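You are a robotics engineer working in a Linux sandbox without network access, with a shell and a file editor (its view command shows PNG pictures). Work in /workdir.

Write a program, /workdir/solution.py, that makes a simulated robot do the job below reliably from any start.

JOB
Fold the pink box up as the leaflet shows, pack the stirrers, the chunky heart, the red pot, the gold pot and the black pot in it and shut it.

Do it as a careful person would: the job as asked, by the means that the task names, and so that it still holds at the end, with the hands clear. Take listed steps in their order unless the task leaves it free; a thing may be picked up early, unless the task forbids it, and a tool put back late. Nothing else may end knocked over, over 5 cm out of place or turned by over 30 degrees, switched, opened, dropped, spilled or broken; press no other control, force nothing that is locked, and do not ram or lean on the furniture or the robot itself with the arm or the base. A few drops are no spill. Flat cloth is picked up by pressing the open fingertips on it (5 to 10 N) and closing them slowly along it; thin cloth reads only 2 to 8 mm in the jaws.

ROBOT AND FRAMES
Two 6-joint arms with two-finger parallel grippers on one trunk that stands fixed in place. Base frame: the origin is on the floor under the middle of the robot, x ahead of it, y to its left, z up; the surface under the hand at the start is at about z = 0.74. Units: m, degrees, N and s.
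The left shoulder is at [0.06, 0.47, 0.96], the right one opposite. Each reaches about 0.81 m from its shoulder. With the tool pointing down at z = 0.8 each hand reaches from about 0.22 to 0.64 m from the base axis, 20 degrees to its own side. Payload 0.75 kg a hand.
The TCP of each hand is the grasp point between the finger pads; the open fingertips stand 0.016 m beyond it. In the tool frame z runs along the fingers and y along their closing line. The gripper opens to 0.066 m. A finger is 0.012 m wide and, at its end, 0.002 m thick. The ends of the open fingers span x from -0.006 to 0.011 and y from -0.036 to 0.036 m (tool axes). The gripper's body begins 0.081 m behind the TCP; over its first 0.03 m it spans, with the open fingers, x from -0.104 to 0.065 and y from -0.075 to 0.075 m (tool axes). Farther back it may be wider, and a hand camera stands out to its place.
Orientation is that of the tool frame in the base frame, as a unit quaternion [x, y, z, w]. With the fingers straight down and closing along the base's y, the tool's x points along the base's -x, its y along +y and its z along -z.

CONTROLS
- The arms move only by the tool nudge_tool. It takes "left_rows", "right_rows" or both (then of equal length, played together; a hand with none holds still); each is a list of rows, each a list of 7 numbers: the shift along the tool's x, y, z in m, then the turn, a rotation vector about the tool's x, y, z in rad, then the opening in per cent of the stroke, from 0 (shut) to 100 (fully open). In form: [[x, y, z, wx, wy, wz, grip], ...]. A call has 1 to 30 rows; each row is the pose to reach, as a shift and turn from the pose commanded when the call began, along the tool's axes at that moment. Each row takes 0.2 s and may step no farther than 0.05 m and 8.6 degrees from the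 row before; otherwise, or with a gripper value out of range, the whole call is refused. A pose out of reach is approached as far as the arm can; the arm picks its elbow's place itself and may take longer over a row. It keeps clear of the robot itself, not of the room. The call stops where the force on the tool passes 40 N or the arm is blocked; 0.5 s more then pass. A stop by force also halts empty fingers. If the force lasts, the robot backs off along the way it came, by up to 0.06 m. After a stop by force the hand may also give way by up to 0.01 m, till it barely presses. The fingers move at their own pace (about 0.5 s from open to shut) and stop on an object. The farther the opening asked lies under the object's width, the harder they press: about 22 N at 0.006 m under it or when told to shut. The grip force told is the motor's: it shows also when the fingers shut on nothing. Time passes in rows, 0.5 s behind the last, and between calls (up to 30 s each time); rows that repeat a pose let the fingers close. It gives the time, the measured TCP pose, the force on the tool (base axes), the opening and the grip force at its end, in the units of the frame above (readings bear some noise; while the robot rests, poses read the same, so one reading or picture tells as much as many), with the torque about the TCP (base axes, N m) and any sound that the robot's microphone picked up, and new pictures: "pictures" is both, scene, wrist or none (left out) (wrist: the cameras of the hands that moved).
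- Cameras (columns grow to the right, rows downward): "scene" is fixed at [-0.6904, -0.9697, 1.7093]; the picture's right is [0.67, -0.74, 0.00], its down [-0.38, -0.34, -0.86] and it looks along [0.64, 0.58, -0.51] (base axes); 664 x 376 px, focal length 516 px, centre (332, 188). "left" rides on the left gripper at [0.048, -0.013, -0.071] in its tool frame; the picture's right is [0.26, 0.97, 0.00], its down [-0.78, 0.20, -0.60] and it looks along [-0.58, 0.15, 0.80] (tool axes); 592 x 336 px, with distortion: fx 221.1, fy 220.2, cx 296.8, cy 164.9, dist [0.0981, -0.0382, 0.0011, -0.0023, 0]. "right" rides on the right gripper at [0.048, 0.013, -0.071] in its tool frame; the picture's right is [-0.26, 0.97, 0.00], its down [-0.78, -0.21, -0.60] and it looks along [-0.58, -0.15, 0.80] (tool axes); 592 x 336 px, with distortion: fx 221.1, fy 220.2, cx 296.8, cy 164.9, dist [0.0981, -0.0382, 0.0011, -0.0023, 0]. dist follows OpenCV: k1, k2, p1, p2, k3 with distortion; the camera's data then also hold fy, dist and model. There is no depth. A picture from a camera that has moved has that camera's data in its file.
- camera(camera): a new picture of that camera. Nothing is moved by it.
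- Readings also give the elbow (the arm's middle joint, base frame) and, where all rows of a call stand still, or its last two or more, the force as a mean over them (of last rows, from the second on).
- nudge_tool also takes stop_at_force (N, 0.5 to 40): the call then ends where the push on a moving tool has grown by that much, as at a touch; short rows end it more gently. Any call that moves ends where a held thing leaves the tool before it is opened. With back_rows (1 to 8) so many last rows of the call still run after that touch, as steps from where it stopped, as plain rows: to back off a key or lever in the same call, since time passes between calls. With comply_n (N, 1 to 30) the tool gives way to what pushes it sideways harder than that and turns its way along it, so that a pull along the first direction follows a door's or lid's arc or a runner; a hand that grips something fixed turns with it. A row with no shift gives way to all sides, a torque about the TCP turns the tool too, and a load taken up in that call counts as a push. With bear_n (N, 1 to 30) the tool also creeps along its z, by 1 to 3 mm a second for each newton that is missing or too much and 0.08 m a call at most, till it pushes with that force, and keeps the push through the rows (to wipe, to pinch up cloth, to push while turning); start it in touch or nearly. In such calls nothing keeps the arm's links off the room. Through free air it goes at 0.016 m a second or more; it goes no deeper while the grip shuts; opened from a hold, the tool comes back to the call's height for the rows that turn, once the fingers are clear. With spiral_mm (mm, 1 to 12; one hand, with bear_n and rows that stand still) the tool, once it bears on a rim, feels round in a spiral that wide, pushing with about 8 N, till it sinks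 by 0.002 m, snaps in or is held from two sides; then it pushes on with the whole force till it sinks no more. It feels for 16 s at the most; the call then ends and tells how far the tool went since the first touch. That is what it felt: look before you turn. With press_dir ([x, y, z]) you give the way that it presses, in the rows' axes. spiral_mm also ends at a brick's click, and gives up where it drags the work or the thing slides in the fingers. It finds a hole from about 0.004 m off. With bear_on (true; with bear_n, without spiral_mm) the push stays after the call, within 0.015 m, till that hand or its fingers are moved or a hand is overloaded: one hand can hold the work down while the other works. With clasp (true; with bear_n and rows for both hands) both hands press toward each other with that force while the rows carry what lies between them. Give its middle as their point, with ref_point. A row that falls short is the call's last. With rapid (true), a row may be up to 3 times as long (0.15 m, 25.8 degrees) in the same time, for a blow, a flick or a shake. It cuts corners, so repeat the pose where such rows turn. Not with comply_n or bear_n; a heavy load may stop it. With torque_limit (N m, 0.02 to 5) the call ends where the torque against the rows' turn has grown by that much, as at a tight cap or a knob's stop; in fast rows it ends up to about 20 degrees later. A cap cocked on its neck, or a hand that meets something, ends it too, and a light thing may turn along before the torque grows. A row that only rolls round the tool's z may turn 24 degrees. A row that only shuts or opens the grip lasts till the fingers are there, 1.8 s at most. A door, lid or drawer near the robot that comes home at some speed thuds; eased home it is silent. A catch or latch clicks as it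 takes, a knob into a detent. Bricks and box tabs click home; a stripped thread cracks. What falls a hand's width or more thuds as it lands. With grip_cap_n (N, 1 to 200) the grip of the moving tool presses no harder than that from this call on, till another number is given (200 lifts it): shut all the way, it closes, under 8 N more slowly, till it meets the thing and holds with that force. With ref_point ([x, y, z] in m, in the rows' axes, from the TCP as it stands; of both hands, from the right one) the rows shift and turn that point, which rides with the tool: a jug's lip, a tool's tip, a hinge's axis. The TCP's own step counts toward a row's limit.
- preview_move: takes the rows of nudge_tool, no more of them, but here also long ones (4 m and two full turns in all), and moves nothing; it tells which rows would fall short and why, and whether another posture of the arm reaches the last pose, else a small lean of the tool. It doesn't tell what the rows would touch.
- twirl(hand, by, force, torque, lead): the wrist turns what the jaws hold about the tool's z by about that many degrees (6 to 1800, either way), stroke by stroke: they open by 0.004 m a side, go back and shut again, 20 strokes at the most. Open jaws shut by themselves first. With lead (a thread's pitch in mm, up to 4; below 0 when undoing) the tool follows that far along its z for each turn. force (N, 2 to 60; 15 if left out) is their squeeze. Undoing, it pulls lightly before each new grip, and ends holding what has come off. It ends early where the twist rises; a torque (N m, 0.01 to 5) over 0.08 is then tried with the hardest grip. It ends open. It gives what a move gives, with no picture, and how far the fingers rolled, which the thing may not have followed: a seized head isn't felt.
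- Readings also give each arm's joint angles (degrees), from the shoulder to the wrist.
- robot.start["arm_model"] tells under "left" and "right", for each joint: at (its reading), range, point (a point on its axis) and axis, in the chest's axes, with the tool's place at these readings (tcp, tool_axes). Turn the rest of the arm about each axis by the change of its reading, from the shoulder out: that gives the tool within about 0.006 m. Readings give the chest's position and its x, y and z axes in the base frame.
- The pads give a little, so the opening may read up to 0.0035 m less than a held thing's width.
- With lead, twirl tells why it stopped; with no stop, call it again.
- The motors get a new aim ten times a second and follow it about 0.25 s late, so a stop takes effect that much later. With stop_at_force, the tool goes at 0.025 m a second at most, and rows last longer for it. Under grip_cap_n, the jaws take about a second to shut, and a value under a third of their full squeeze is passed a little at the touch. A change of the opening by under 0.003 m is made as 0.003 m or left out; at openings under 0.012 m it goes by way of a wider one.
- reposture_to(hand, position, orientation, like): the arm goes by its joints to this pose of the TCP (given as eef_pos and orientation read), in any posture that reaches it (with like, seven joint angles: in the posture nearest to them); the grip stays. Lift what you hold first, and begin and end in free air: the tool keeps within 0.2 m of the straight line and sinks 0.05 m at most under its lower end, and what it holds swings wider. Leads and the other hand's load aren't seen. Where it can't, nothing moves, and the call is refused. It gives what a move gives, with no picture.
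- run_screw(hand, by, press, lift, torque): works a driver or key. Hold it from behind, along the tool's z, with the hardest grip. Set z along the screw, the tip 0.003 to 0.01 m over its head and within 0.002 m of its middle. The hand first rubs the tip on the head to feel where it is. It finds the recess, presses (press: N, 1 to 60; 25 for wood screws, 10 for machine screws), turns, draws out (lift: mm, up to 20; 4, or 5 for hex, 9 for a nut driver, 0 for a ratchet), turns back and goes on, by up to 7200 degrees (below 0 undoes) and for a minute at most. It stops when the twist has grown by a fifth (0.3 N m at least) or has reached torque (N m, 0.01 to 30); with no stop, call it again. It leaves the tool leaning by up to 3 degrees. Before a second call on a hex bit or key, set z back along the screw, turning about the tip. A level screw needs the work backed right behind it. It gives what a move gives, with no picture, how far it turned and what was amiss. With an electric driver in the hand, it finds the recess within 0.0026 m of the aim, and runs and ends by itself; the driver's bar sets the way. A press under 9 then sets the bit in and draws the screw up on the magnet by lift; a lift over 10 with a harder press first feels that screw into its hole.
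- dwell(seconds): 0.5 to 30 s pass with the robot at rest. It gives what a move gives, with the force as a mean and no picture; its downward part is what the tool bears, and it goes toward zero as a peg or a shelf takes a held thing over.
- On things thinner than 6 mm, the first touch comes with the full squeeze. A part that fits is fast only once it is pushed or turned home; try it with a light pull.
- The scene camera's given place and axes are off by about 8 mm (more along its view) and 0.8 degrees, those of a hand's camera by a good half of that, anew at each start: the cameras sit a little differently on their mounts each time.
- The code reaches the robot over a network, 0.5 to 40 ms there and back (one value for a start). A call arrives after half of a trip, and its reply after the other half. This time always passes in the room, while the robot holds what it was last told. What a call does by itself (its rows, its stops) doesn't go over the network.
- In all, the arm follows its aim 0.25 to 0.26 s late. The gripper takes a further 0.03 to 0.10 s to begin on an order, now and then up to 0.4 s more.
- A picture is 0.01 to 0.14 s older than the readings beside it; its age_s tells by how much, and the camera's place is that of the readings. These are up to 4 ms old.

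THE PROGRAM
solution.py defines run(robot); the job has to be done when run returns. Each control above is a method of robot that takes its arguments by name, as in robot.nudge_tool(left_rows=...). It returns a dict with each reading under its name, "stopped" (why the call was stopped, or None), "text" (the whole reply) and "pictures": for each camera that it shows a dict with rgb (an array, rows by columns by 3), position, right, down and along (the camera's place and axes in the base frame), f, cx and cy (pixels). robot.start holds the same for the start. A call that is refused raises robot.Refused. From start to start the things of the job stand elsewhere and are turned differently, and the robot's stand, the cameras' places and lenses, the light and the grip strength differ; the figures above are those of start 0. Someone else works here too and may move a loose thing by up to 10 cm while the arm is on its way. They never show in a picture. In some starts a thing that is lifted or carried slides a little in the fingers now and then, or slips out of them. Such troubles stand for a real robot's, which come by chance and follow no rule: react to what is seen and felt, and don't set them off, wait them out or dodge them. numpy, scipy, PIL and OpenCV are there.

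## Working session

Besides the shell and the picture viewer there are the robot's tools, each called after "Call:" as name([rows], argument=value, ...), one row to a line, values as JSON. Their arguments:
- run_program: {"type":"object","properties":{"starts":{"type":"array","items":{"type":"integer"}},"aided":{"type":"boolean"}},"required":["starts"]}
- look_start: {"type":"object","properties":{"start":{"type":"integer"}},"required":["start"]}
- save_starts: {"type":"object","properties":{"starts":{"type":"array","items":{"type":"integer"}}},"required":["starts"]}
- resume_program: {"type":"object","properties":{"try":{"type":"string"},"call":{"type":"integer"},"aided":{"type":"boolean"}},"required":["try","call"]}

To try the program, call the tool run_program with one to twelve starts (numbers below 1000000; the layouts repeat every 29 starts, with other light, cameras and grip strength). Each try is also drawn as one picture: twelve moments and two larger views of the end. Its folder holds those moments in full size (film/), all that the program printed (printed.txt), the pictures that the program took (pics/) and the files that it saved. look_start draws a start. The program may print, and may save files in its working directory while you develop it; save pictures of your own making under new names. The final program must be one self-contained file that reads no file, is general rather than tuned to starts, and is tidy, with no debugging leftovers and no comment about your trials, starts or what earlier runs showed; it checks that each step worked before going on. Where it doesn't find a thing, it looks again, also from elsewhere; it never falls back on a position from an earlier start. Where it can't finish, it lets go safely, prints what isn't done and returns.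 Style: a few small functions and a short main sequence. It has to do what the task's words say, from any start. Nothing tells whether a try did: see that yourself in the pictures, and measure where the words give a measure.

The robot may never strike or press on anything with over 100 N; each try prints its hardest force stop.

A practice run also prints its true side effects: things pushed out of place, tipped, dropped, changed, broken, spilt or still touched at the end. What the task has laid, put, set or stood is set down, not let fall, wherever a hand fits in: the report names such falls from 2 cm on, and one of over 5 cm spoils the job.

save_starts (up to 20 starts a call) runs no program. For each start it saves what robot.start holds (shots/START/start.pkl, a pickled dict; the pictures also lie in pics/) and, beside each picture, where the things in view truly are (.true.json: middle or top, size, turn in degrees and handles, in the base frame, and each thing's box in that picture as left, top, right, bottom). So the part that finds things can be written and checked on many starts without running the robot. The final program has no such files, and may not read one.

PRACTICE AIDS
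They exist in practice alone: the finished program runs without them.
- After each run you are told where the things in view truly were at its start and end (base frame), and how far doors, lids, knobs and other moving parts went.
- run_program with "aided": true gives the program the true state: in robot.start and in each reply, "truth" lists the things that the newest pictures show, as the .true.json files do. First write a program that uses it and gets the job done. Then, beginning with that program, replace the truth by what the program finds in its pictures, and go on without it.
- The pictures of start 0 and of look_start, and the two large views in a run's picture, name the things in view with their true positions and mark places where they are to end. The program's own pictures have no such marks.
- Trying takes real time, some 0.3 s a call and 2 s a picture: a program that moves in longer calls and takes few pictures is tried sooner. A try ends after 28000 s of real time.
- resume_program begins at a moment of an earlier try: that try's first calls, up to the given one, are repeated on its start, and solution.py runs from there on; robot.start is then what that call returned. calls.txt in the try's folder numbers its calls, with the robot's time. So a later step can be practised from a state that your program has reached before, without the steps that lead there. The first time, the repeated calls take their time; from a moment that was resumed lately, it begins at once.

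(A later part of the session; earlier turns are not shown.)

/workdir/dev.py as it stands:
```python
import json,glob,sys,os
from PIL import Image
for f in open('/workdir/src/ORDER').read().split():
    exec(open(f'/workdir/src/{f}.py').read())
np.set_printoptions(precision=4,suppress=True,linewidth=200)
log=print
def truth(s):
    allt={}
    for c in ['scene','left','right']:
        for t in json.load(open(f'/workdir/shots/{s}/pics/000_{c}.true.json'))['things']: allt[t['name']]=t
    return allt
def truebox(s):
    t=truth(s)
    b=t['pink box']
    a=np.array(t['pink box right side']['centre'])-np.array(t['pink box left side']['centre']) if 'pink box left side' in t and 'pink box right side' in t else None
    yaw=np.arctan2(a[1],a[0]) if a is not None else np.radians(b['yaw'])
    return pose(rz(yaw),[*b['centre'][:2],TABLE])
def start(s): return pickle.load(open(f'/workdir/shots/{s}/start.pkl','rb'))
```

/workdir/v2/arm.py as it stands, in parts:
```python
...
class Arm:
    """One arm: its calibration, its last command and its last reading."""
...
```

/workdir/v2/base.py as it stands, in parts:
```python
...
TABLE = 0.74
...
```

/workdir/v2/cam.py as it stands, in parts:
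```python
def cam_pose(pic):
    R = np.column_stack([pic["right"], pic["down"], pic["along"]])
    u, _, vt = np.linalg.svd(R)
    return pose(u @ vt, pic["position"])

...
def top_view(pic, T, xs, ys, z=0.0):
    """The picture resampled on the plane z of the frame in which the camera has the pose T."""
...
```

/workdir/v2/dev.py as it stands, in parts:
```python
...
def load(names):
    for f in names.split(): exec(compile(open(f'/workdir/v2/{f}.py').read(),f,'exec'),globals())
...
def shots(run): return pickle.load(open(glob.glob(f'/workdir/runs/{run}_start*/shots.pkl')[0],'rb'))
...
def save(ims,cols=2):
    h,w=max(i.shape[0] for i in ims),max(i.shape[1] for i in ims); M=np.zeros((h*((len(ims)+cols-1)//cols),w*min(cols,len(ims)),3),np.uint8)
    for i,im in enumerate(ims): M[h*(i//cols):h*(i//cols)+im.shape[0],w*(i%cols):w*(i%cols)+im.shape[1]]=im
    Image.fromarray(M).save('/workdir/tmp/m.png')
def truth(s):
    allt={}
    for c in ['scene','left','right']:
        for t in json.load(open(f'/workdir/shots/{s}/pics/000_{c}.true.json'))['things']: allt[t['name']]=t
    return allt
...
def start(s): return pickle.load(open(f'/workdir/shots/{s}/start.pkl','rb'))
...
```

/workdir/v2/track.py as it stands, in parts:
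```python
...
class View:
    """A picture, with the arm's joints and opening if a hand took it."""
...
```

```bash
cd /workdir && cat v2/devrun.py v2/steps.py v2/dev.py; cat src/pack.py src/shut.py src/e26.py
```

```text
# ---------------------------------------------------------------- DEV
import os, traceback, time, pickle
LOGF = []
def log(*a):
    LOGF.append(" ".join(str(x) for x in a))
np.set_printoptions(precision=4, suppress=True, linewidth=200)
TRUTH = {}
class Proxy:
    def __init__(s, robot, n=0):
        s.robot, s.n, s.start, s.Refused, s.last, s.hist, s.short = robot, n, robot.start, robot.Refused, robot.start, [], 0
    def __getattr__(s, name):
        def f(**kw):
            s.n += 1
            r = s.last = getattr(s.robot, name)(**kw)
            TRUTH.update({x["name"].replace("pink box ", ""): x for x in r.get("truth") or []})
            if r.get("stopped"): log("STOP", s.n, r["stopped"][:90])
            if "out of reach" in r["text"]:
                s.short += 1; log("SHORT", s.n, [l[:150] for l in r["text"].split("\n") if "out of reach" in l])
            if r.get("heard"): log("HEARD", s.n, r["heard"])
            s.hist.append((s.n, name, {k: v for k, v in r.items() if k != "pictures"}))
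            return r
        return f
def short(n): return "".join(w[0] for w in n.split()).upper()
LAST = {}
def changes():
    out = []
    for k, x in sorted(TRUTH.items()):
        if "now" in x and abs(x["now"] - LAST.get(k, 0)) > 2.5:
            LAST[k] = x["now"]; out.append(f"{short(k)}={x['now']:.0f}")
    return " ".join(out)
def tru(rig, tag="", minor=False):
    b = TRUTH.get("pink box")
    log(f"[{rig.robot.n}]", tag, changes(), f"t{b['tilt']}" if b and b["tilt"] else "")
MIDS = {"pink box": (0, 0), "right side": (122.2, 0), "left side": (-122.2, 0), "front wall": (0, -112), "back wall": (0, 112), "lid": (0, 219), "inner wall": (0, -169), "wall top": (0, -141),
        "right front ear": (122.9, -113), "left front ear": (-122.9, -113), "right back ear": (122.9, 113), "left back ear": (-122.9, 113)}
def true_box(rig):
    t = {x["name"].replace("pink box ", ""): x for x in rig.robot.last.get("truth") or []}
    b = t.get("pink box") or TRUTH.get("pink box")
    if b is None: return None
    ks = [k for k in MIDS if k in t and abs(t[k]["centre"][2] - 0.7412) < 0.002]
    if len(ks) < 3 or "lid" not in ks: return flat(*b["centre"][:2], np.radians(b["yaw"]))
    A = np.array([MIDS[k] for k in ks]) / 1e3; B = np.array([t[k]["centre"][:2] for k in ks])
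    a, bb = (A - A.mean(0)) @ [1, 1j], (B - B.mean(0)) @ [1, 1j]
    yaw = np.angle((bb * a.conj()).sum())
    return flat(*(B.mean(0) - rz(yaw)[:2, :2] @ A.mean(0)), yaw)
SHOTS = []
def keep(rig, v, tag, **more):
    SHOTS.append(dict(tag=tag, n=rig.robot.n, pic=v.pic, cam=v.camera(), truth=dict(TRUTH), box=true_box(rig), tools=[(a.tool(), a.gap) for a in rig.arms], hand=v.arm.hand if v.arm else "scene", **more))
def note(box, view, fit, guesses):
    rig = box.rig
    keep(rig, view, "box", place=box.place, angles=dict(box.angles), guesses=guesses)
    T = true_box(rig)
    e = "" if T is None else ((planar(fit.place) - planar(T)) * [1e3, 1e3, 57.3]).round().astype(int)
    bad = " ".join(f"{short(k)}:{a:.0f}/{TRUTH[k]['now']:.0f}" if k in TRUTH else f"{short(k)}:{a:.0f}" for k, a in fit.angles.items() if guesses and k in guesses[0] or k in TRUTH and abs(a - TRUTH[k]["now"]) > 6)
    changes()
    log(f"[{rig.robot.n}] #{len(SHOTS) - 1}{view.arm.hand[0] if view.arm else 's'} {fit.share:.2f}", (planar(fit.place) * [1e3, 1e3, 57.3]).round().astype(int), e, bad)
def snapshot(rig, box, name):
    robot, rig.robot = rig.robot, None
    pickle.dump((robot.n, rig, box, TRUTH), open(f"state_{name}.pkl", "wb"))
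    rig.robot = robot
    log("== SNAP", name, robot.n)
def run(robot):
    import sys, types
    mod = sys.modules.setdefault(Arm.__module__, types.ModuleType(Arm.__module__))
    for k, v in list(globals().items()):
        if isinstance(v, type): setattr(mod, k, v)
    t0 = time.time()
    robot = Proxy(robot)
    try:
        names = [s.__name__ for s in STEPS]
        if RESUME:
            robot.n, rig, box, t = pickle.load(open(RESUME, "rb"))
            TRUTH.update(t); changes()
            rig.robot = robot
            for a in rig.arms: a.note(robot.start); a.unsure = True
            first = names.index(RESUME.split("state_")[1][:-4])
        else:
            rig, first = Rig(robot), 0
            box = Box(rig, calibrate(rig))
        for step in STEPS[first:]:
            snapshot(rig, box, step.__name__)
            if step.__name__ == UNTIL: break
            step(rig, box)
        print("ended")
    except Exception:
        log(traceback.format_exc()[-900:]); print(traceback.format_exc()[-200:])
    log("real", round(time.time() - t0), "cpu", round(time.process_time()))
    open("log.txt", "w").write("\n".join(LOGF) + "\n")
    pickle.dump(robot.hist, open("hist.pkl", "wb")); pickle.dump(SHOTS, open("shots.pkl", "wb"))

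def end(rig, box): pass
STEPS = [raise_sides, fold_ears, raise_front, roll_inner, crease_lid, raise_back, end]
import json,glob,sys,os,time,pickle
from PIL import Image
def load(names):
    for f in names.split(): exec(compile(open(f'/workdir/v2/{f}.py').read(),f,'exec'),globals())
load('base cam arm model')
np.set_printoptions(precision=4,suppress=True,linewidth=200)
log=print
def shots(run): return pickle.load(open(glob.glob(f'/workdir/runs/{run}_start*/shots.pkl')[0],'rb'))
def angles_of(s): return {k:v['now'] for k,v in s['truth'].items() if 'now' in v}
log=print; tru=note=lambda *a,**k:None; load('hands track calib box fold')
class FakeArm:
    def __init__(s,shot):
        tool,s.gap=shot['tools'][shot['hand']=='right']; s.mount=inv(tool)@shot['cam']; s.error=np.zeros(15); s.q=None
def view_of(s):
    v=View(s['pic'],None if s['hand']=='scene' else FakeArm(s)); v.camera=lambda: s['cam']; return v
def draw(v,T,angles,fit=None,k=1.5):
    Ts=frames(angles); o,p,al,ac,cut=visible_edges(Ts,T[:3,3],1/v.pic['f']); P=placed(Ts[o],p); ok=v.shows(T,P)
    im=cv2.resize(v.pic['rgb'],None,fx=k,fy=k,interpolation=cv2.INTER_CUBIC)
    for a in v.pixels(T,P[ok]): cv2.circle(im,tuple(((a+.5)*k-.5).round().astype(int)),1,(0,0,255),-1)
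    if fit:
        for a,c in zip(fit.match.found,fit.close): cv2.circle(im,tuple(((a+.5)*k-.5).round().astype(int)),1,(0,255,0) if c else (255,255,0),-1)
    return im[::-1,::-1] if v.arm else im
def save(ims,cols=2):
    h,w=max(i.shape[0] for i in ims),max(i.shape[1] for i in ims); M=np.zeros((h*((len(ims)+cols-1)//cols),w*min(cols,len(ims)),3),np.uint8)
    for i,im in enumerate(ims): M[h*(i//cols):h*(i//cols)+im.shape[0],w*(i%cols):w*(i%cols)+im.shape[1]]=im
    Image.fromarray(M).save('/workdir/tmp/m.png')
def truth(s):
    allt={}
    for c in ['scene','left','right']:
        for t in json.load(open(f'/workdir/shots/{s}/pics/000_{c}.true.json'))['things']: allt[t['name']]=t
    return allt
def truebox(s):
    t=truth(s); b=t['pink box']
    a=np.array(t['pink box right side']['centre'])-np.array(t['pink box left side']['centre']) if 'pink box left side' in t and 'pink box right side' in t else None
    return flat(*b['centre'][:2],np.arctan2(a[1],a[0]) if a is not None else np.radians(b['yaw']))
def start(s): return pickle.load(open(f'/workdir/shots/{s}/start.pkl','rb'))
def err(A,B): return ((planar(A)-planar(B))*[1e3,1e3,57.3]).round().astype(int)
def balls(hand,T,gap=0.0):
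    b=[(0.004,s*(gap/2+0.002+0.2*d),0.016-d,0.005+0.22*d) for s in(-1,1) for d in np.arange(0,0.09,0.015)]
    b+=[(0,y,-0.1,0.022) for y in np.linspace(-0.055,0.055,6)]+[(x,y,-0.1,0.024) for x in(-0.04,-0.08) for y in (-0.012,0.012)]+[(0.05,0,-0.085,0.025)]
    b+=[(0,0,z,0.035) for z in(-0.13,-0.16,-0.2)]
    b=np.array(b); P=np.c_[apply(T,b[:,:3]),b[:,3]]
    q=ik(hand,T)
    if q is None: return None
    e=shoulder(hand)+rz(SIGN[hand]*q[0])@ry(q[1]+UPPER_LEAN)[:,2]*UPPER; w=T[:3,3]-HAND*T[:3,2]
    return np.r_[P,[[*(w+(e-w)*t),0.035] for t in np.linspace(0,1,10)]]
def clear(TL,TR,gl=0.0,gr=0.0):
    a,b=balls('left',TL,gl),balls('right',TR,gr)
    if a is None or b is None: return np.nan
    return round(1e3*(np.linalg.norm(a[:,None,:3]-b[None,:,:3],axis=2)-a[:,None,3]-b[None,:,3]).min())
def Q(hand,T):
    q=ik(hand,T); return None if q is None else np.degrees(q).round()
def hist(run): return pickle.load(open(glob.glob(f'/workdir/runs/{run}_start*/hist.pkl')[0],'rb'))
def state(run,name):
    sys.modules['<run_path>']=sys.modules['__main__']
    return pickle.load(open(glob.glob(f'/workdir/runs/{run}_start*/state_{name}.pkl')[0],'rb'))
def trace(run,name,a,b,hand,names=(),off=0):
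    n,rig,box,_=state(run,name); arm=rig.arms[hand=='right']
    for k,c,r in hist(run):
        if a<=k<=b and hand+'_orientation' in r:
            arm.note(r); t={x['name'].replace('pink box ',''):x for x in r.get('truth') or []}; B=t.get('pink box')
            print(k,c[:5],(tip_of(arm,box.place,off*arm.gap/2)*1e3).round(1),round(arm.gap*1e3,1),arm.squeeze,arm.force,B and (round(B['centre'][0]*1e3),round(B['centre'][1]*1e3),B['yaw'],B['tilt']),[round(t[x]['now']) for x in names if x in t])

# ---------------------------------------------------------------- packing
# name: width in the grip, height, place in the box, lean of the hand and its direction in the box
ITEMS = {"stirrers": (0.020, 0.017, (0.052, 0.006), 16, 90), "chunky heart": (0.047, 0.018, (-0.044, 0.038), 30, 120),
         "red pot": (0.037, 0.031, (0.013, 0.046), 26, 120), "gold pot": (0.037, 0.031, (-0.047, -0.026), 18, 120),
         "black pot": (0.037, 0.031, (0.010, -0.026), 16, 120)}

def grasp_at(frame, spot, height, azimuth, lean):
    """The hand on an upright thing that stands on a spot of the frame, with the camera on the side of the wrist."""
    way = rz(azimuth)[:, 0]
    pointing = slant(way, lean)
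    return hand_at(frame, np.array([*spot, height / 2]) + pointing * (0.3 * height - 0.001), pointing, np.cross(Z, way))

def grips(name):
    """Where a thing may be gripped, in its own frame, and the directions in which the hand then leans."""
    if name == "chunky heart":
        return [((s * 0.0056, 0.0032), np.radians(turn - s * 45)) for s in (1, -1) for turn in (0, 180)]
    return [((0, 0), way) for way in np.radians(np.arange(0, 360, 180 if name == "stirrers" else 15))]

def pack(rig, box, name, centre, yaw):
    arm = rig.left
    width, height, spot, lean, facing = ITEMS[name]
    takes = [grasp_at(flat(*centre[:2], yaw), spot, height, way, lean) for spot, way in grips(name)]
    take = max((T for T in takes if arm.reaches(T)), key=lambda T: min(arm.motors(T)[4], 0.6) - 0.1 * abs(arm.motors(T)[3]) - 0.1 * abs(arm.motors(T)[5]))
    put = raised(grasp_at(box, spot, height, np.radians(facing), lean), CARD)
    rig.swing(arm, take @ pose(p=[0, 0, -0.09]), gap=min(STROKE, width + 0.026)); shot(rig, arm, name)
    rig.go(arm, raised(take, 0.03))
    rig.go(arm, take, speed=0.01)
    rig.go(arm, take, take, gap=0, grip_cap_n=200); tru(rig, f"{name} {arm.gap} {np.degrees(arm.q).round()}")
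    rig.go(arm, raised(take, 0.07), speed=0.015)
    rig.swing(arm, raised(put, 0.07), speed=0.02)
    rig.go(arm, raised(put, 0.015), speed=0.012)
    rig.go(arm, put, put, speed=0.005)
    rig.go(arm, put, gap=arm.gap + 0.011); tru(rig, f"put {np.degrees(arm.q).round()} {arm.force}")
    rig.go(arm, raised(put, 0.1), speed=0.015); shot(rig, arm, name)
    log(name, (apply(inv(box), TRUTH[name]["centre"]) * 1e3).round(), TRUTH[name]["tilt"])

# ---------------------------------------------------------------- the lid
def chain(angles, lengths, out=0.0):
    """The point (Y, z) reached from the back crease along panels folded by the given angles, `out` beyond the last one's outer face."""
    a = np.radians(np.cumsum(angles))
    return np.array([0.0865, CARD / 2]) + [lengths @ np.cos(a), lengths @ np.sin(a)] + out * np.array([np.sin(a[-1]), -np.cos(a[-1])])

def on_lid(back, lid, along, out=0.0):
    return chain([back, lid], np.array([0.0512, along]), out)

def on_flap(back, lid, flap, along, out=0.0):
    return chain([back, lid, flap], np.array([0.0512, 0.1628, along]), out)

def raise_back(rig, box, wing):
    arm = rig.right
    def at(back, h=0.018):
        x = 0.0924 + h * np.cos(np.radians(wing))
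        return hand_at(box, [x, *on_lid(back, 0, 0.044, -h)], slant(Y, -5 + 0.58 * back), X)
    rig.swing(arm, at(0, 0.1), gap=0.036)
    pin(rig, rig.left, box, (-0.025, -0.015), unit([-0.4, 1, 0]), 27, 22); tru(rig, f"pinned {rig.left.force}")
    rig.go(arm, at(0))
    rig.go(arm, at(0), at(0), gap=0, grip_cap_n=14); tru(rig, f"gripped {arm.gap}")
    for b0 in (0, 30, 60):
        rig.go(arm, *[at(b) for b in np.linspace(b0, b0 + 30, 5)[1:]], speed=0.006); tru(rig, f"b {b0+30} {arm.gap} {arm.force}")
    rig.call("dwell", seconds=8); tru(rig, "held")
    rig.go(arm, *[at(b) for b in np.linspace(90, 55, 5)[1:]], speed=0.01)
    rig.go(arm, arm.aim, gap=0.03)
    rig.go(arm, at(55, 0.08), raised(at(55, 0.1), 0.04))
    unpin(rig, rig.left)

def behind_lid(box, back, lid, along, lean, out=0.002):
    return hand_at(box, [0, *on_lid(back, lid, along, out)], slant(-Y, lean), -Y, STROKE / 2)

def before_box(box, point, lean=45):
    return hand_at(box, [0, *point], slant(Y, lean), X)
def shut(rig,box):
    L,R=rig.arms
    def horn(y,z,lean=42): return hand_at(box,[0,y-0.002,z],slant(Y,lean),-Y)
    b=ang('back wall')
    rig.swing(L,horn(-0.12,0.1),gap=0)
    rig.go(L,horn(-0.11,0.042)); rig.go(L,horn(-0.092,0.042),speed=0.005)
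    rig.swing(R,hand_at(box,[0.03,0.3,0.22],slant(-Y,20),X))
    rig.swing(R,behind_lid(box,b,0,0.2,60,0.02),gap=STROKE)
    rig.go(R,behind_lid(box,b,0,0.15,60,0.02)); shot(rig,'scene'); tru(rig,'behind'); box=true_box(rig)
    rig.go(R,*[behind_lid(box,*p) for p in ((b,0,.15,60),(55,0,.14,58),(75,3,.13,52),(88,12,.125,50),(89,20,.113,48),(89,30,.1,47),(89,45,.066,40),(89,52,.058,37),(89,62,.06,35),(89,67,.06,33))],speed=0.005)
    rig.go(L,horn(-0.13,0.06),horn(-0.13,0.12)); shot(rig,L); shot(rig,'scene'); tru(rig,f'{R.force}')
    snapshot(rig,'half',box=box)
    box=true_box(rig); l,f0=ang('lid'),ang('lid flap')
    def at(l,f,d,more=0): return horn(*on_flap(90,l,f,d,0.0012+more))
    rig.go(L,at(l,f0,0.032,0.012))
    for f,d in ((f0,.032),(70,.029),(85,.027),(104,.025)):
        rig.go(L,at(l,f,d),speed=0.004,push=box[:3,:3]@Y*(f-f0)*0.12); shot(rig,L); tru(rig,f'f {f} {tip_of(L,box)} {apply(inv(box)@L.aim,TIP)}')
    for l2,lean in ((70,30),(75,28),(79,27)):
        rig.move({L:[at(l2,103,0.025)],R:[behind_lid(box,89,l2+3,.06,lean)]},speed=0.003); shot(rig,L); tru(rig,f'l {l2} {tip_of(L,box)} {L.force} {R.force}')
    rig.go(L,horn(-0.095,0.067),push=0*Z,speed=0.005); shot(rig,L); tru(rig,'left off')
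    if ang('lid flap')<90: return
    rig.go(L,horn(-0.095,0.105),horn(-0.06,0.1))
    rig.go(L,horn(-0.06,0.054),speed=0.004,push=-5*Z); shot(rig,L); tru(rig,'pressed')
    rig.press(L,-10*Z); rig.call('dwell',seconds=9); tru(rig,'held')
    rig.go(R,shifted(R.aim,box[:3,:3]@[0,0.006,0.006]),raised(R.aim,0.1)); rig.go(R,PARK['right'])
    unpin(rig,L); shot(rig,L); tru(rig,'free'); rig.go(L,PARK['left']); rig.call('dwell',seconds=20)
    box=see(rig,'shut')
def experiment(rig, box=None):
    L,R=rig.arms
    HIDE.update('LFE RFE LS RS FW IW WT LBE RBE LLW RLW'.split())
    L.unsure=R.unsure=True
    shut(rig,see(rig,'resumed'))
```

```bash
cd /workdir && cat > tmp/i1.py <<'E'
exec(open('v2/dev.py').read())
for r in ('055','056','060'):
    try:
        S=shots(r)
        print(r,[(i,s['tag'],s['hand']) for i,s in enumerate(S)])
    except Exception as e: print(r,e)
ims=[start(s)['pictures']['left']['rgb'][::-1,::-1] for s in (0,1,2,5,7,9,12,14)]
save(ims,2)
E
python3 tmp/i1.py; cat shots/0/pics/000_left.true.json | head -60
```

```text
055 [(0, 'items', 'left'), (1, 'stirrers', 'left'), (2, 'stirrers', 'left'), (3, 'chunky heart', 'left'), (4, 'chunky heart', 'left'), (5, 'red pot', 'left')]
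056 [(0, 'items', 'left'), (1, 'stirrers', 'left'), (2, 'stirrers', 'left'), (3, 'chunky heart', 'left'), (4, 'chunky heart', 'left'), (5, 'red pot', 'left'), (6, 'red pot', 'left'), (7, 'gold pot', 'left'), (8, 'gold pot', 'left'), (9, 'black pot', 'left'), (10, 'black pot', 'left'), (11, 'packed', 'right'), (12, 'packed', 'scene')]
060 [(0, 'items', 'left'), (1, 'stirrers', 'left'), (2, 'stirrers', 'left'), (3, 'chunky heart', 'left'), (4, 'chunky heart', 'left'), (5, 'red pot', 'left'), (6, 'red pot', 'left'), (7, 'gold pot', 'left'), (8, 'gold pot', 'left'), (9, 'black pot', 'left'), (10, 'black pot', 'left'), (11, '', 'scene'), (12, '', 'left'), (13, '', 'scene'), (14, '', 'left'), (15, '', 'left'), (16, '', 'left'), (17, '', 'left'), (18, '', 'left'), (19, '', 'left'), (20, '', 'left'), (21, '', 'left'), (22, '', 'left'), (23, '', 'left'), (24, 'shut', 'right'), (25, 'shut', 'scene')]
{"time_s": 0.0, "things": [{"name": "pink box", "centre": [0.397, -0.073, 0.741], "size": [0.193, 0.173, 0.003], "yaw": 157.0, "tilt": 0, "foot_top_z": [0.74, 0.743], "box": [-18, -14, 77, 64]}, {"name": "stirrers", "centre": [0.317, 0.345, 0.748], "size": [0.113, 0.02, 0.017], "yaw": 62.0, "tilt": 0, "foot_top_z": [0.74, 0.757], "box": [310, -11, 355, 33]}, {"name": "pink box inside", "top": [0.396, -0.075, 0.743], "size": [0.166, 0.136], "yaw": 157.0}, {"name": "chunky heart", "centre": [0.49, 0.287, 0.749], "size": [0.054, 0.05, 0.018], "yaw": -163.0, "tilt": 0, "foot_top_z": [0.74, 0.758], "box": [245, 85, 276, 118]}, {"name": "red pot", "centre": [0.423, 0.167, 0.755], "size": [0.037, 0.037, 0.031], "yaw": -16.0, "tilt": 0, "foot_top_z": [0.74, 0.771], "box": [170, 23, 203, 54]}, {"name": "gold pot", "centre": [0.32, 0.155, 0.755], "size": [0.037, 0.037, 0.031], "yaw": 100.0, "tilt":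 0, "foot_top_z": [0.74, 0.771]}, {"name": "black pot", "centre": [0.397, 0.247, 0.755], "size": [0.037, 0.037, 0.031], "yaw": -106.0, "tilt": 0, "foot_top_z": [0.74, 0.771], "box": [229, 22, 258, 53]}, {"name": "pink box right side", "centre": [0.285, -0.024, 0.741], "moves": "turns", "axis": [0.4, 0.92, 0.0], "pivot": [0.308, -0.035, 0.741], "now": 0.0, "shut_open": [90.0, 0.0]}, {"name": "pink box front wall", "centre": [0.442, 0.03, 0.741], "moves": "turns", "axis": [0.92, -0.4, 0.0], "pivot": [0.431, 0.007, 0.741], "now": -0.0, "shut_open": [90.0, 0.0], "box": [61, -14, 127, 85]}, {"name": "pink box back wall", "centre": [0.352, -0.176, 0.741], "moves": "turns", "axis": [-0.92, 0.4, 0.0], "pivot": [0.363, -0.152, 0.741], "now": -0.0, "shut_open": [90.0, 0.0]}, {"name": "pink box right front ear", "centre": [0.33, 0.079, 0.741], "handles": [[0.343, 0.098, 0.741]], "moves": "turns", "axis": [0.92, -0.4, 0.0], "pivot": [0.317, 0.052, 0.741], "now": -0.0, "shut_open": [90.0, 0.0]}, {"name": "pink box wall top", "centre": [0.453, 0.057, 0.741], "moves": "turns", "axis": [0.92, -0.4, 0.0], "pivot": [0.452, 0.053, 0.741], "now": -0.0, "shut_open": [90.0, 0.0], "box": [96, -14, 135, 85]}, {"name": "pink box inner wall", "centre": [0.464, 0.083, 0.741], "handles": [[0.471, 0.098, 0.741]], "moves": "turns", "axis": [0.92, -0.4, 0.0], "pivot": [0.454, 0.06, 0.741], "now": -0.0, "shut_open": [90.0, 0.0], "box": [100, -14, 175, 102]}, {"name": "pink box left side", "centre": [0.509, -0.121, 0.741], "moves": "turns", "axis": [-0.4, -0.92, 0.0], "pivot": [0.486, -0.111, 0.741], "now": 0.0, "shut_open": [90.0, 0.0], "box": [-19, 13, 60, 88]}, {"name": "pink box left front ear", "centre": [0.554, -0.018, 0.741], "handles": [[0.553, 0.007, 0.741]], "moves": "turns", "axis": [0.92, -0.4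, 0.0], "pivot": [0.543, -0.045, 0.741], "now": -0.0, "shut_open": [90.0, 0.0], "box": [54, 63, 101, 103]}, {"name": "pink box left back ear", "centre": [0.465, -0.224, 0.741], "handles": [[0.447, -0.24, 0.741]], "moves": "turns", "axis": [-0.92, 0.4, 0.0], "pivot": [0.477, -0.198, 0.741], "now": 0.0, "shut_open": [90.0, 0.0]}]}
```

View /workdir/tmp/m.png

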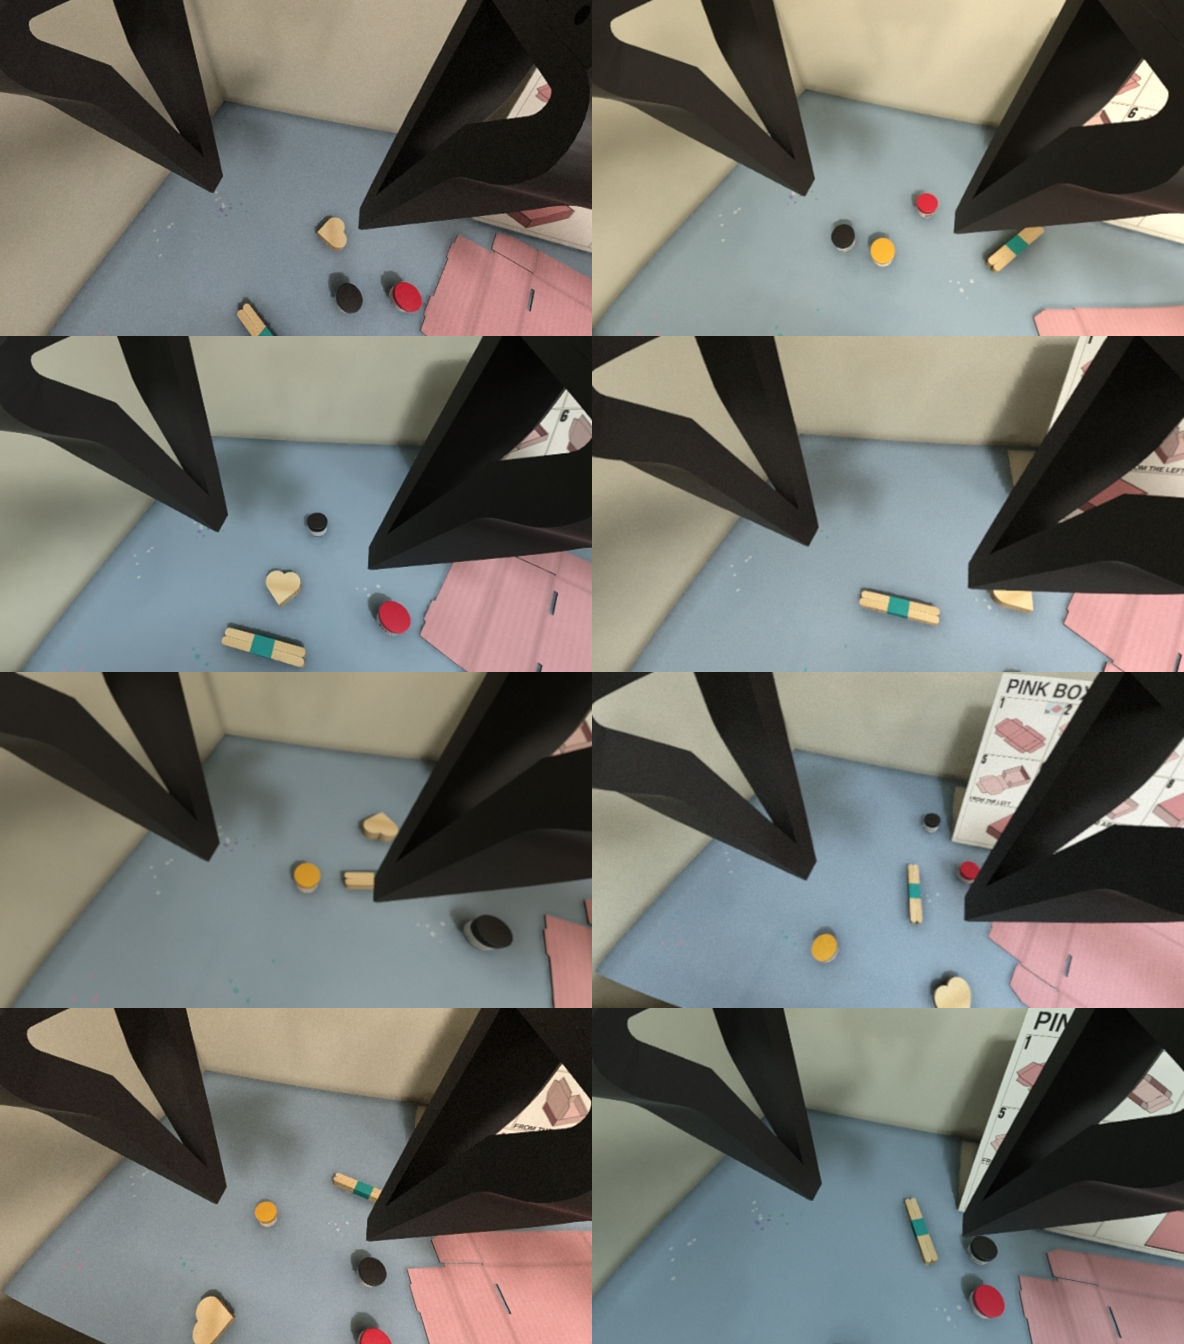

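```bash
cd /workdir && cat > tmp/i1.py <<'E'
exec(open('v2/dev.py').read())
S=shots('060')
ims=[S[i]['pic']['rgb'][::-1,::-1] for i in (0,1,2,3,5,7,9,10)]
save(ims,2)
print(S[0].keys())
E
python3 tmp/i1.py
```

```text
dict_keys(['tag', 'n', 'pic', 'cam', 'truth', 'seen', 'box', 'tools', 'hand'])
```

View /workdir/tmp/m.png

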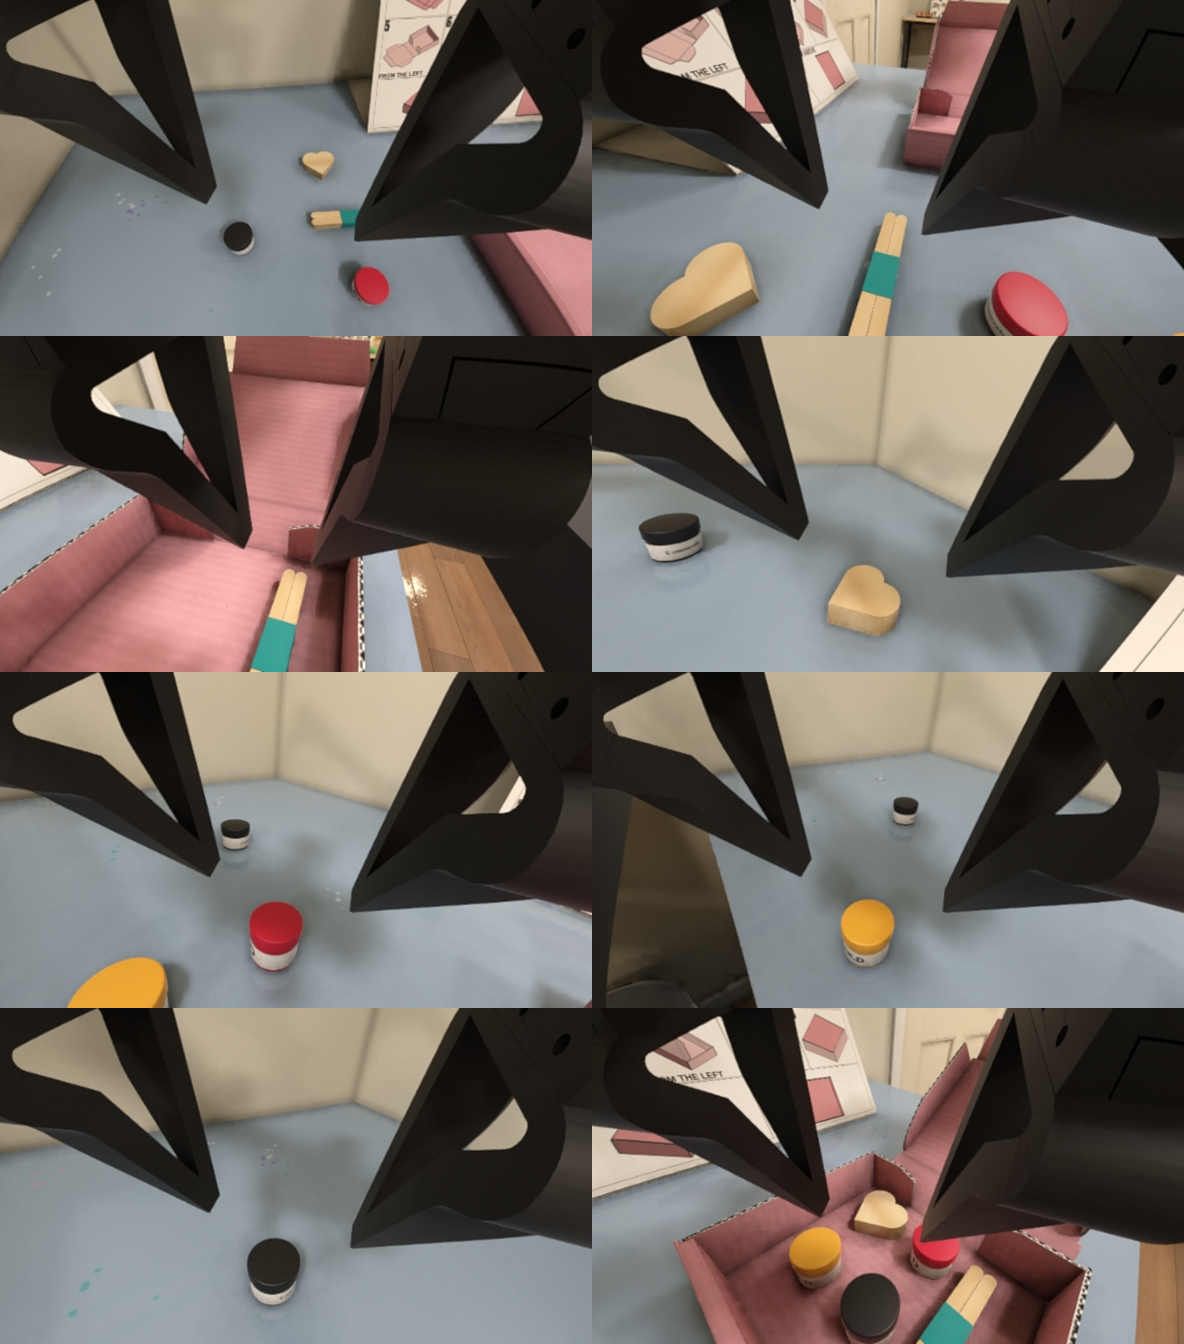

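```bash
cd /workdir && cat > tmp/i2.py <<'E'
exec(open('v2/dev.py').read())
import collections
D=collections.defaultdict(list)
for s in range(40):
    st=start(s)
    for c in ('left',):
        rgb=st['pictures'][c]['rgb'].astype(float)
        arm=Arm(c,st); v=View(st['pictures'][c],arm)
        th={t['name']:t for t in json.load(open(f'shots/{s}/pics/000_{c}.true.json'))['things']}
        r,g,b=np.moveaxis(rgb,2,0)
        blue=(b>r+5)&(v.open>0)
        tab=np.median(rgb[blue],0)
        D['table'].append(np.r_[tab,tab])
        for n in ('red pot','gold pot','black pot','chunky heart','stirrers'):
            if n in th and 'box' in th[n]:
                l,t,rr,bb=th[n]['box']
                if l<0 or t<0 or rr>591 or bb>335: continue
                cx,cy=(l+rr)//2,(t+bb)//2
                if v.open[cy,cx]<1 or v.open[t:bb,l:rr].mean()<0.95: continue
                D[n].append(np.r_[np.median(rgb[cy-2:cy+3,cx-2:cx+3].reshape(-1,3),0),tab])
for n,a in D.items():
    a=np.array(a); c=a[:,:3]; t=a[:,3:]
    print(n,len(a),'min',c.min(0),'max',c.max(0))
    f=np.c_[(c[:,0]-c[:,1])/c.max(1),(c[:,1]-c[:,2])/c.max(1),c.max(1)/t.max(1)]
    print('   r-g, g-b, v', f.min(0).round(2),np.median(f,0).round(2),f.max(0).round(2))
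E
python3 tmp/i2.py
```

```text
table 40 min [101. 113. 115.] max [165. 176. 179.]
   r-g, g-b, v [-0.17 -0.1   1.  ] [-0.1  -0.05  1.  ] [-0.05  0.02  1.  ]
red pot 17 min [152.  34.  45.] max [241.  59.  79.]
   r-g, g-b, v [ 0.68 -0.1   1.05] [ 0.78 -0.08  1.3 ] [ 0.8  -0.05  1.42]
black pot 22 min [31. 29. 25.] max [56. 50. 47.]
   r-g, g-b, v [-0.05  0.03  0.21] [0.06 0.11 0.27] [0.15 0.2  0.37]
chunky heart 15 min [166. 144.  97.] max [254. 221. 160.]
   r-g, g-b, v [0.04 0.21 1.22] [0.14 0.25 1.44] [0.19 0.3  1.53]
gold pot 18 min [191. 145.  42.] max [255. 193.  66.]
   r-g, g-b, v [0.23 0.47 1.26] [0.27 0.5  1.45] [0.31 0.52 1.55]
stirrers 15 min [ 35. 117. 108.] max [ 56. 166. 159.]
   r-g, g-b, v [-0.71  0.01  0.81] [-0.68  0.07  0.91] [-0.64  0.13  1.06]
```

```bash
cd /workdir && cat > tmp/i3.py <<'E'
exec(open('v2/dev.py').read())
ims=[]
N=('stirrers','chunky heart','red pot','gold pot','black pot')
for s in range(29):
    t=truth(s)
    near=[(n[:3],np.round(t[n]['centre'][:2],2).tolist(),t[n]['yaw']) for n in N if n in t and t[n]['centre'][0]>0.5 and t[n]['centre'][1]<0.24]
    if near:
        print(s,near)
        st=start(s); p=st['pictures']['scene']
        xs=np.arange(0.9,0.3,-0.002); ys=np.arange(0.45,-0.15,-0.002)
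        im,ok=top_view(p,cam_pose(p),xs,ys,TABLE)
        im=np.ascontiguousarray(im.transpose(1,0,2))
        for n in N:
            if n in t: c=t[n]['centre']; cv2.circle(im,(int((0.45-c[1])/0.002),int((0.9-c[0])/0.002)),9,(0,255,0),1)
        cv2.putText(im,str(s),(5,20),0,0.7,(255,255,0),2)
        ims.append(im)
save(ims,5)
E
python3 tmp/i3.py
```

```text
1 [('sti', [0.51, 0.1], -38.0)]
2 [('gol', [0.52, 0.12], 116.0)]
4 [('bla', [0.54, 0.18], -5.0)]
5 [('bla', [0.55, 0.13], -78.0)]
9 [('red', [0.54, 0.11], 64.0), ('bla', [0.65, 0.2], -97.0)]
11 [('bla', [0.51, 0.19], -34.0)]
12 [('sti', [0.56, 0.15], -102.0)]
14 [('bla', [0.52, 0.19], -121.0)]
16 [('sti', [0.5, 0.08], -69.0)]
17 [('sti', [0.55, 0.14], -103.0)]
18 [('gol', [0.58, 0.23], 98.0)]
19 [('chu', [0.5, 0.22], -38.0)]
20 [('chu', [0.58, 0.2], -89.0)]
22 [('sti', [0.6, 0.22], 51.0)]
23 [('bla', [0.51, 0.16], 74.0)]
24 [('gol', [0.57, 0.2], 80.0)]
25 [('bla', [0.57, 0.15], -161.0)]
26 [('sti', [0.56, 0.22], -125.0)]
27 [('gol', [0.51, 0.17], -167.0)]
28 [('chu', [0.54, 0.17], 75.0)]
```

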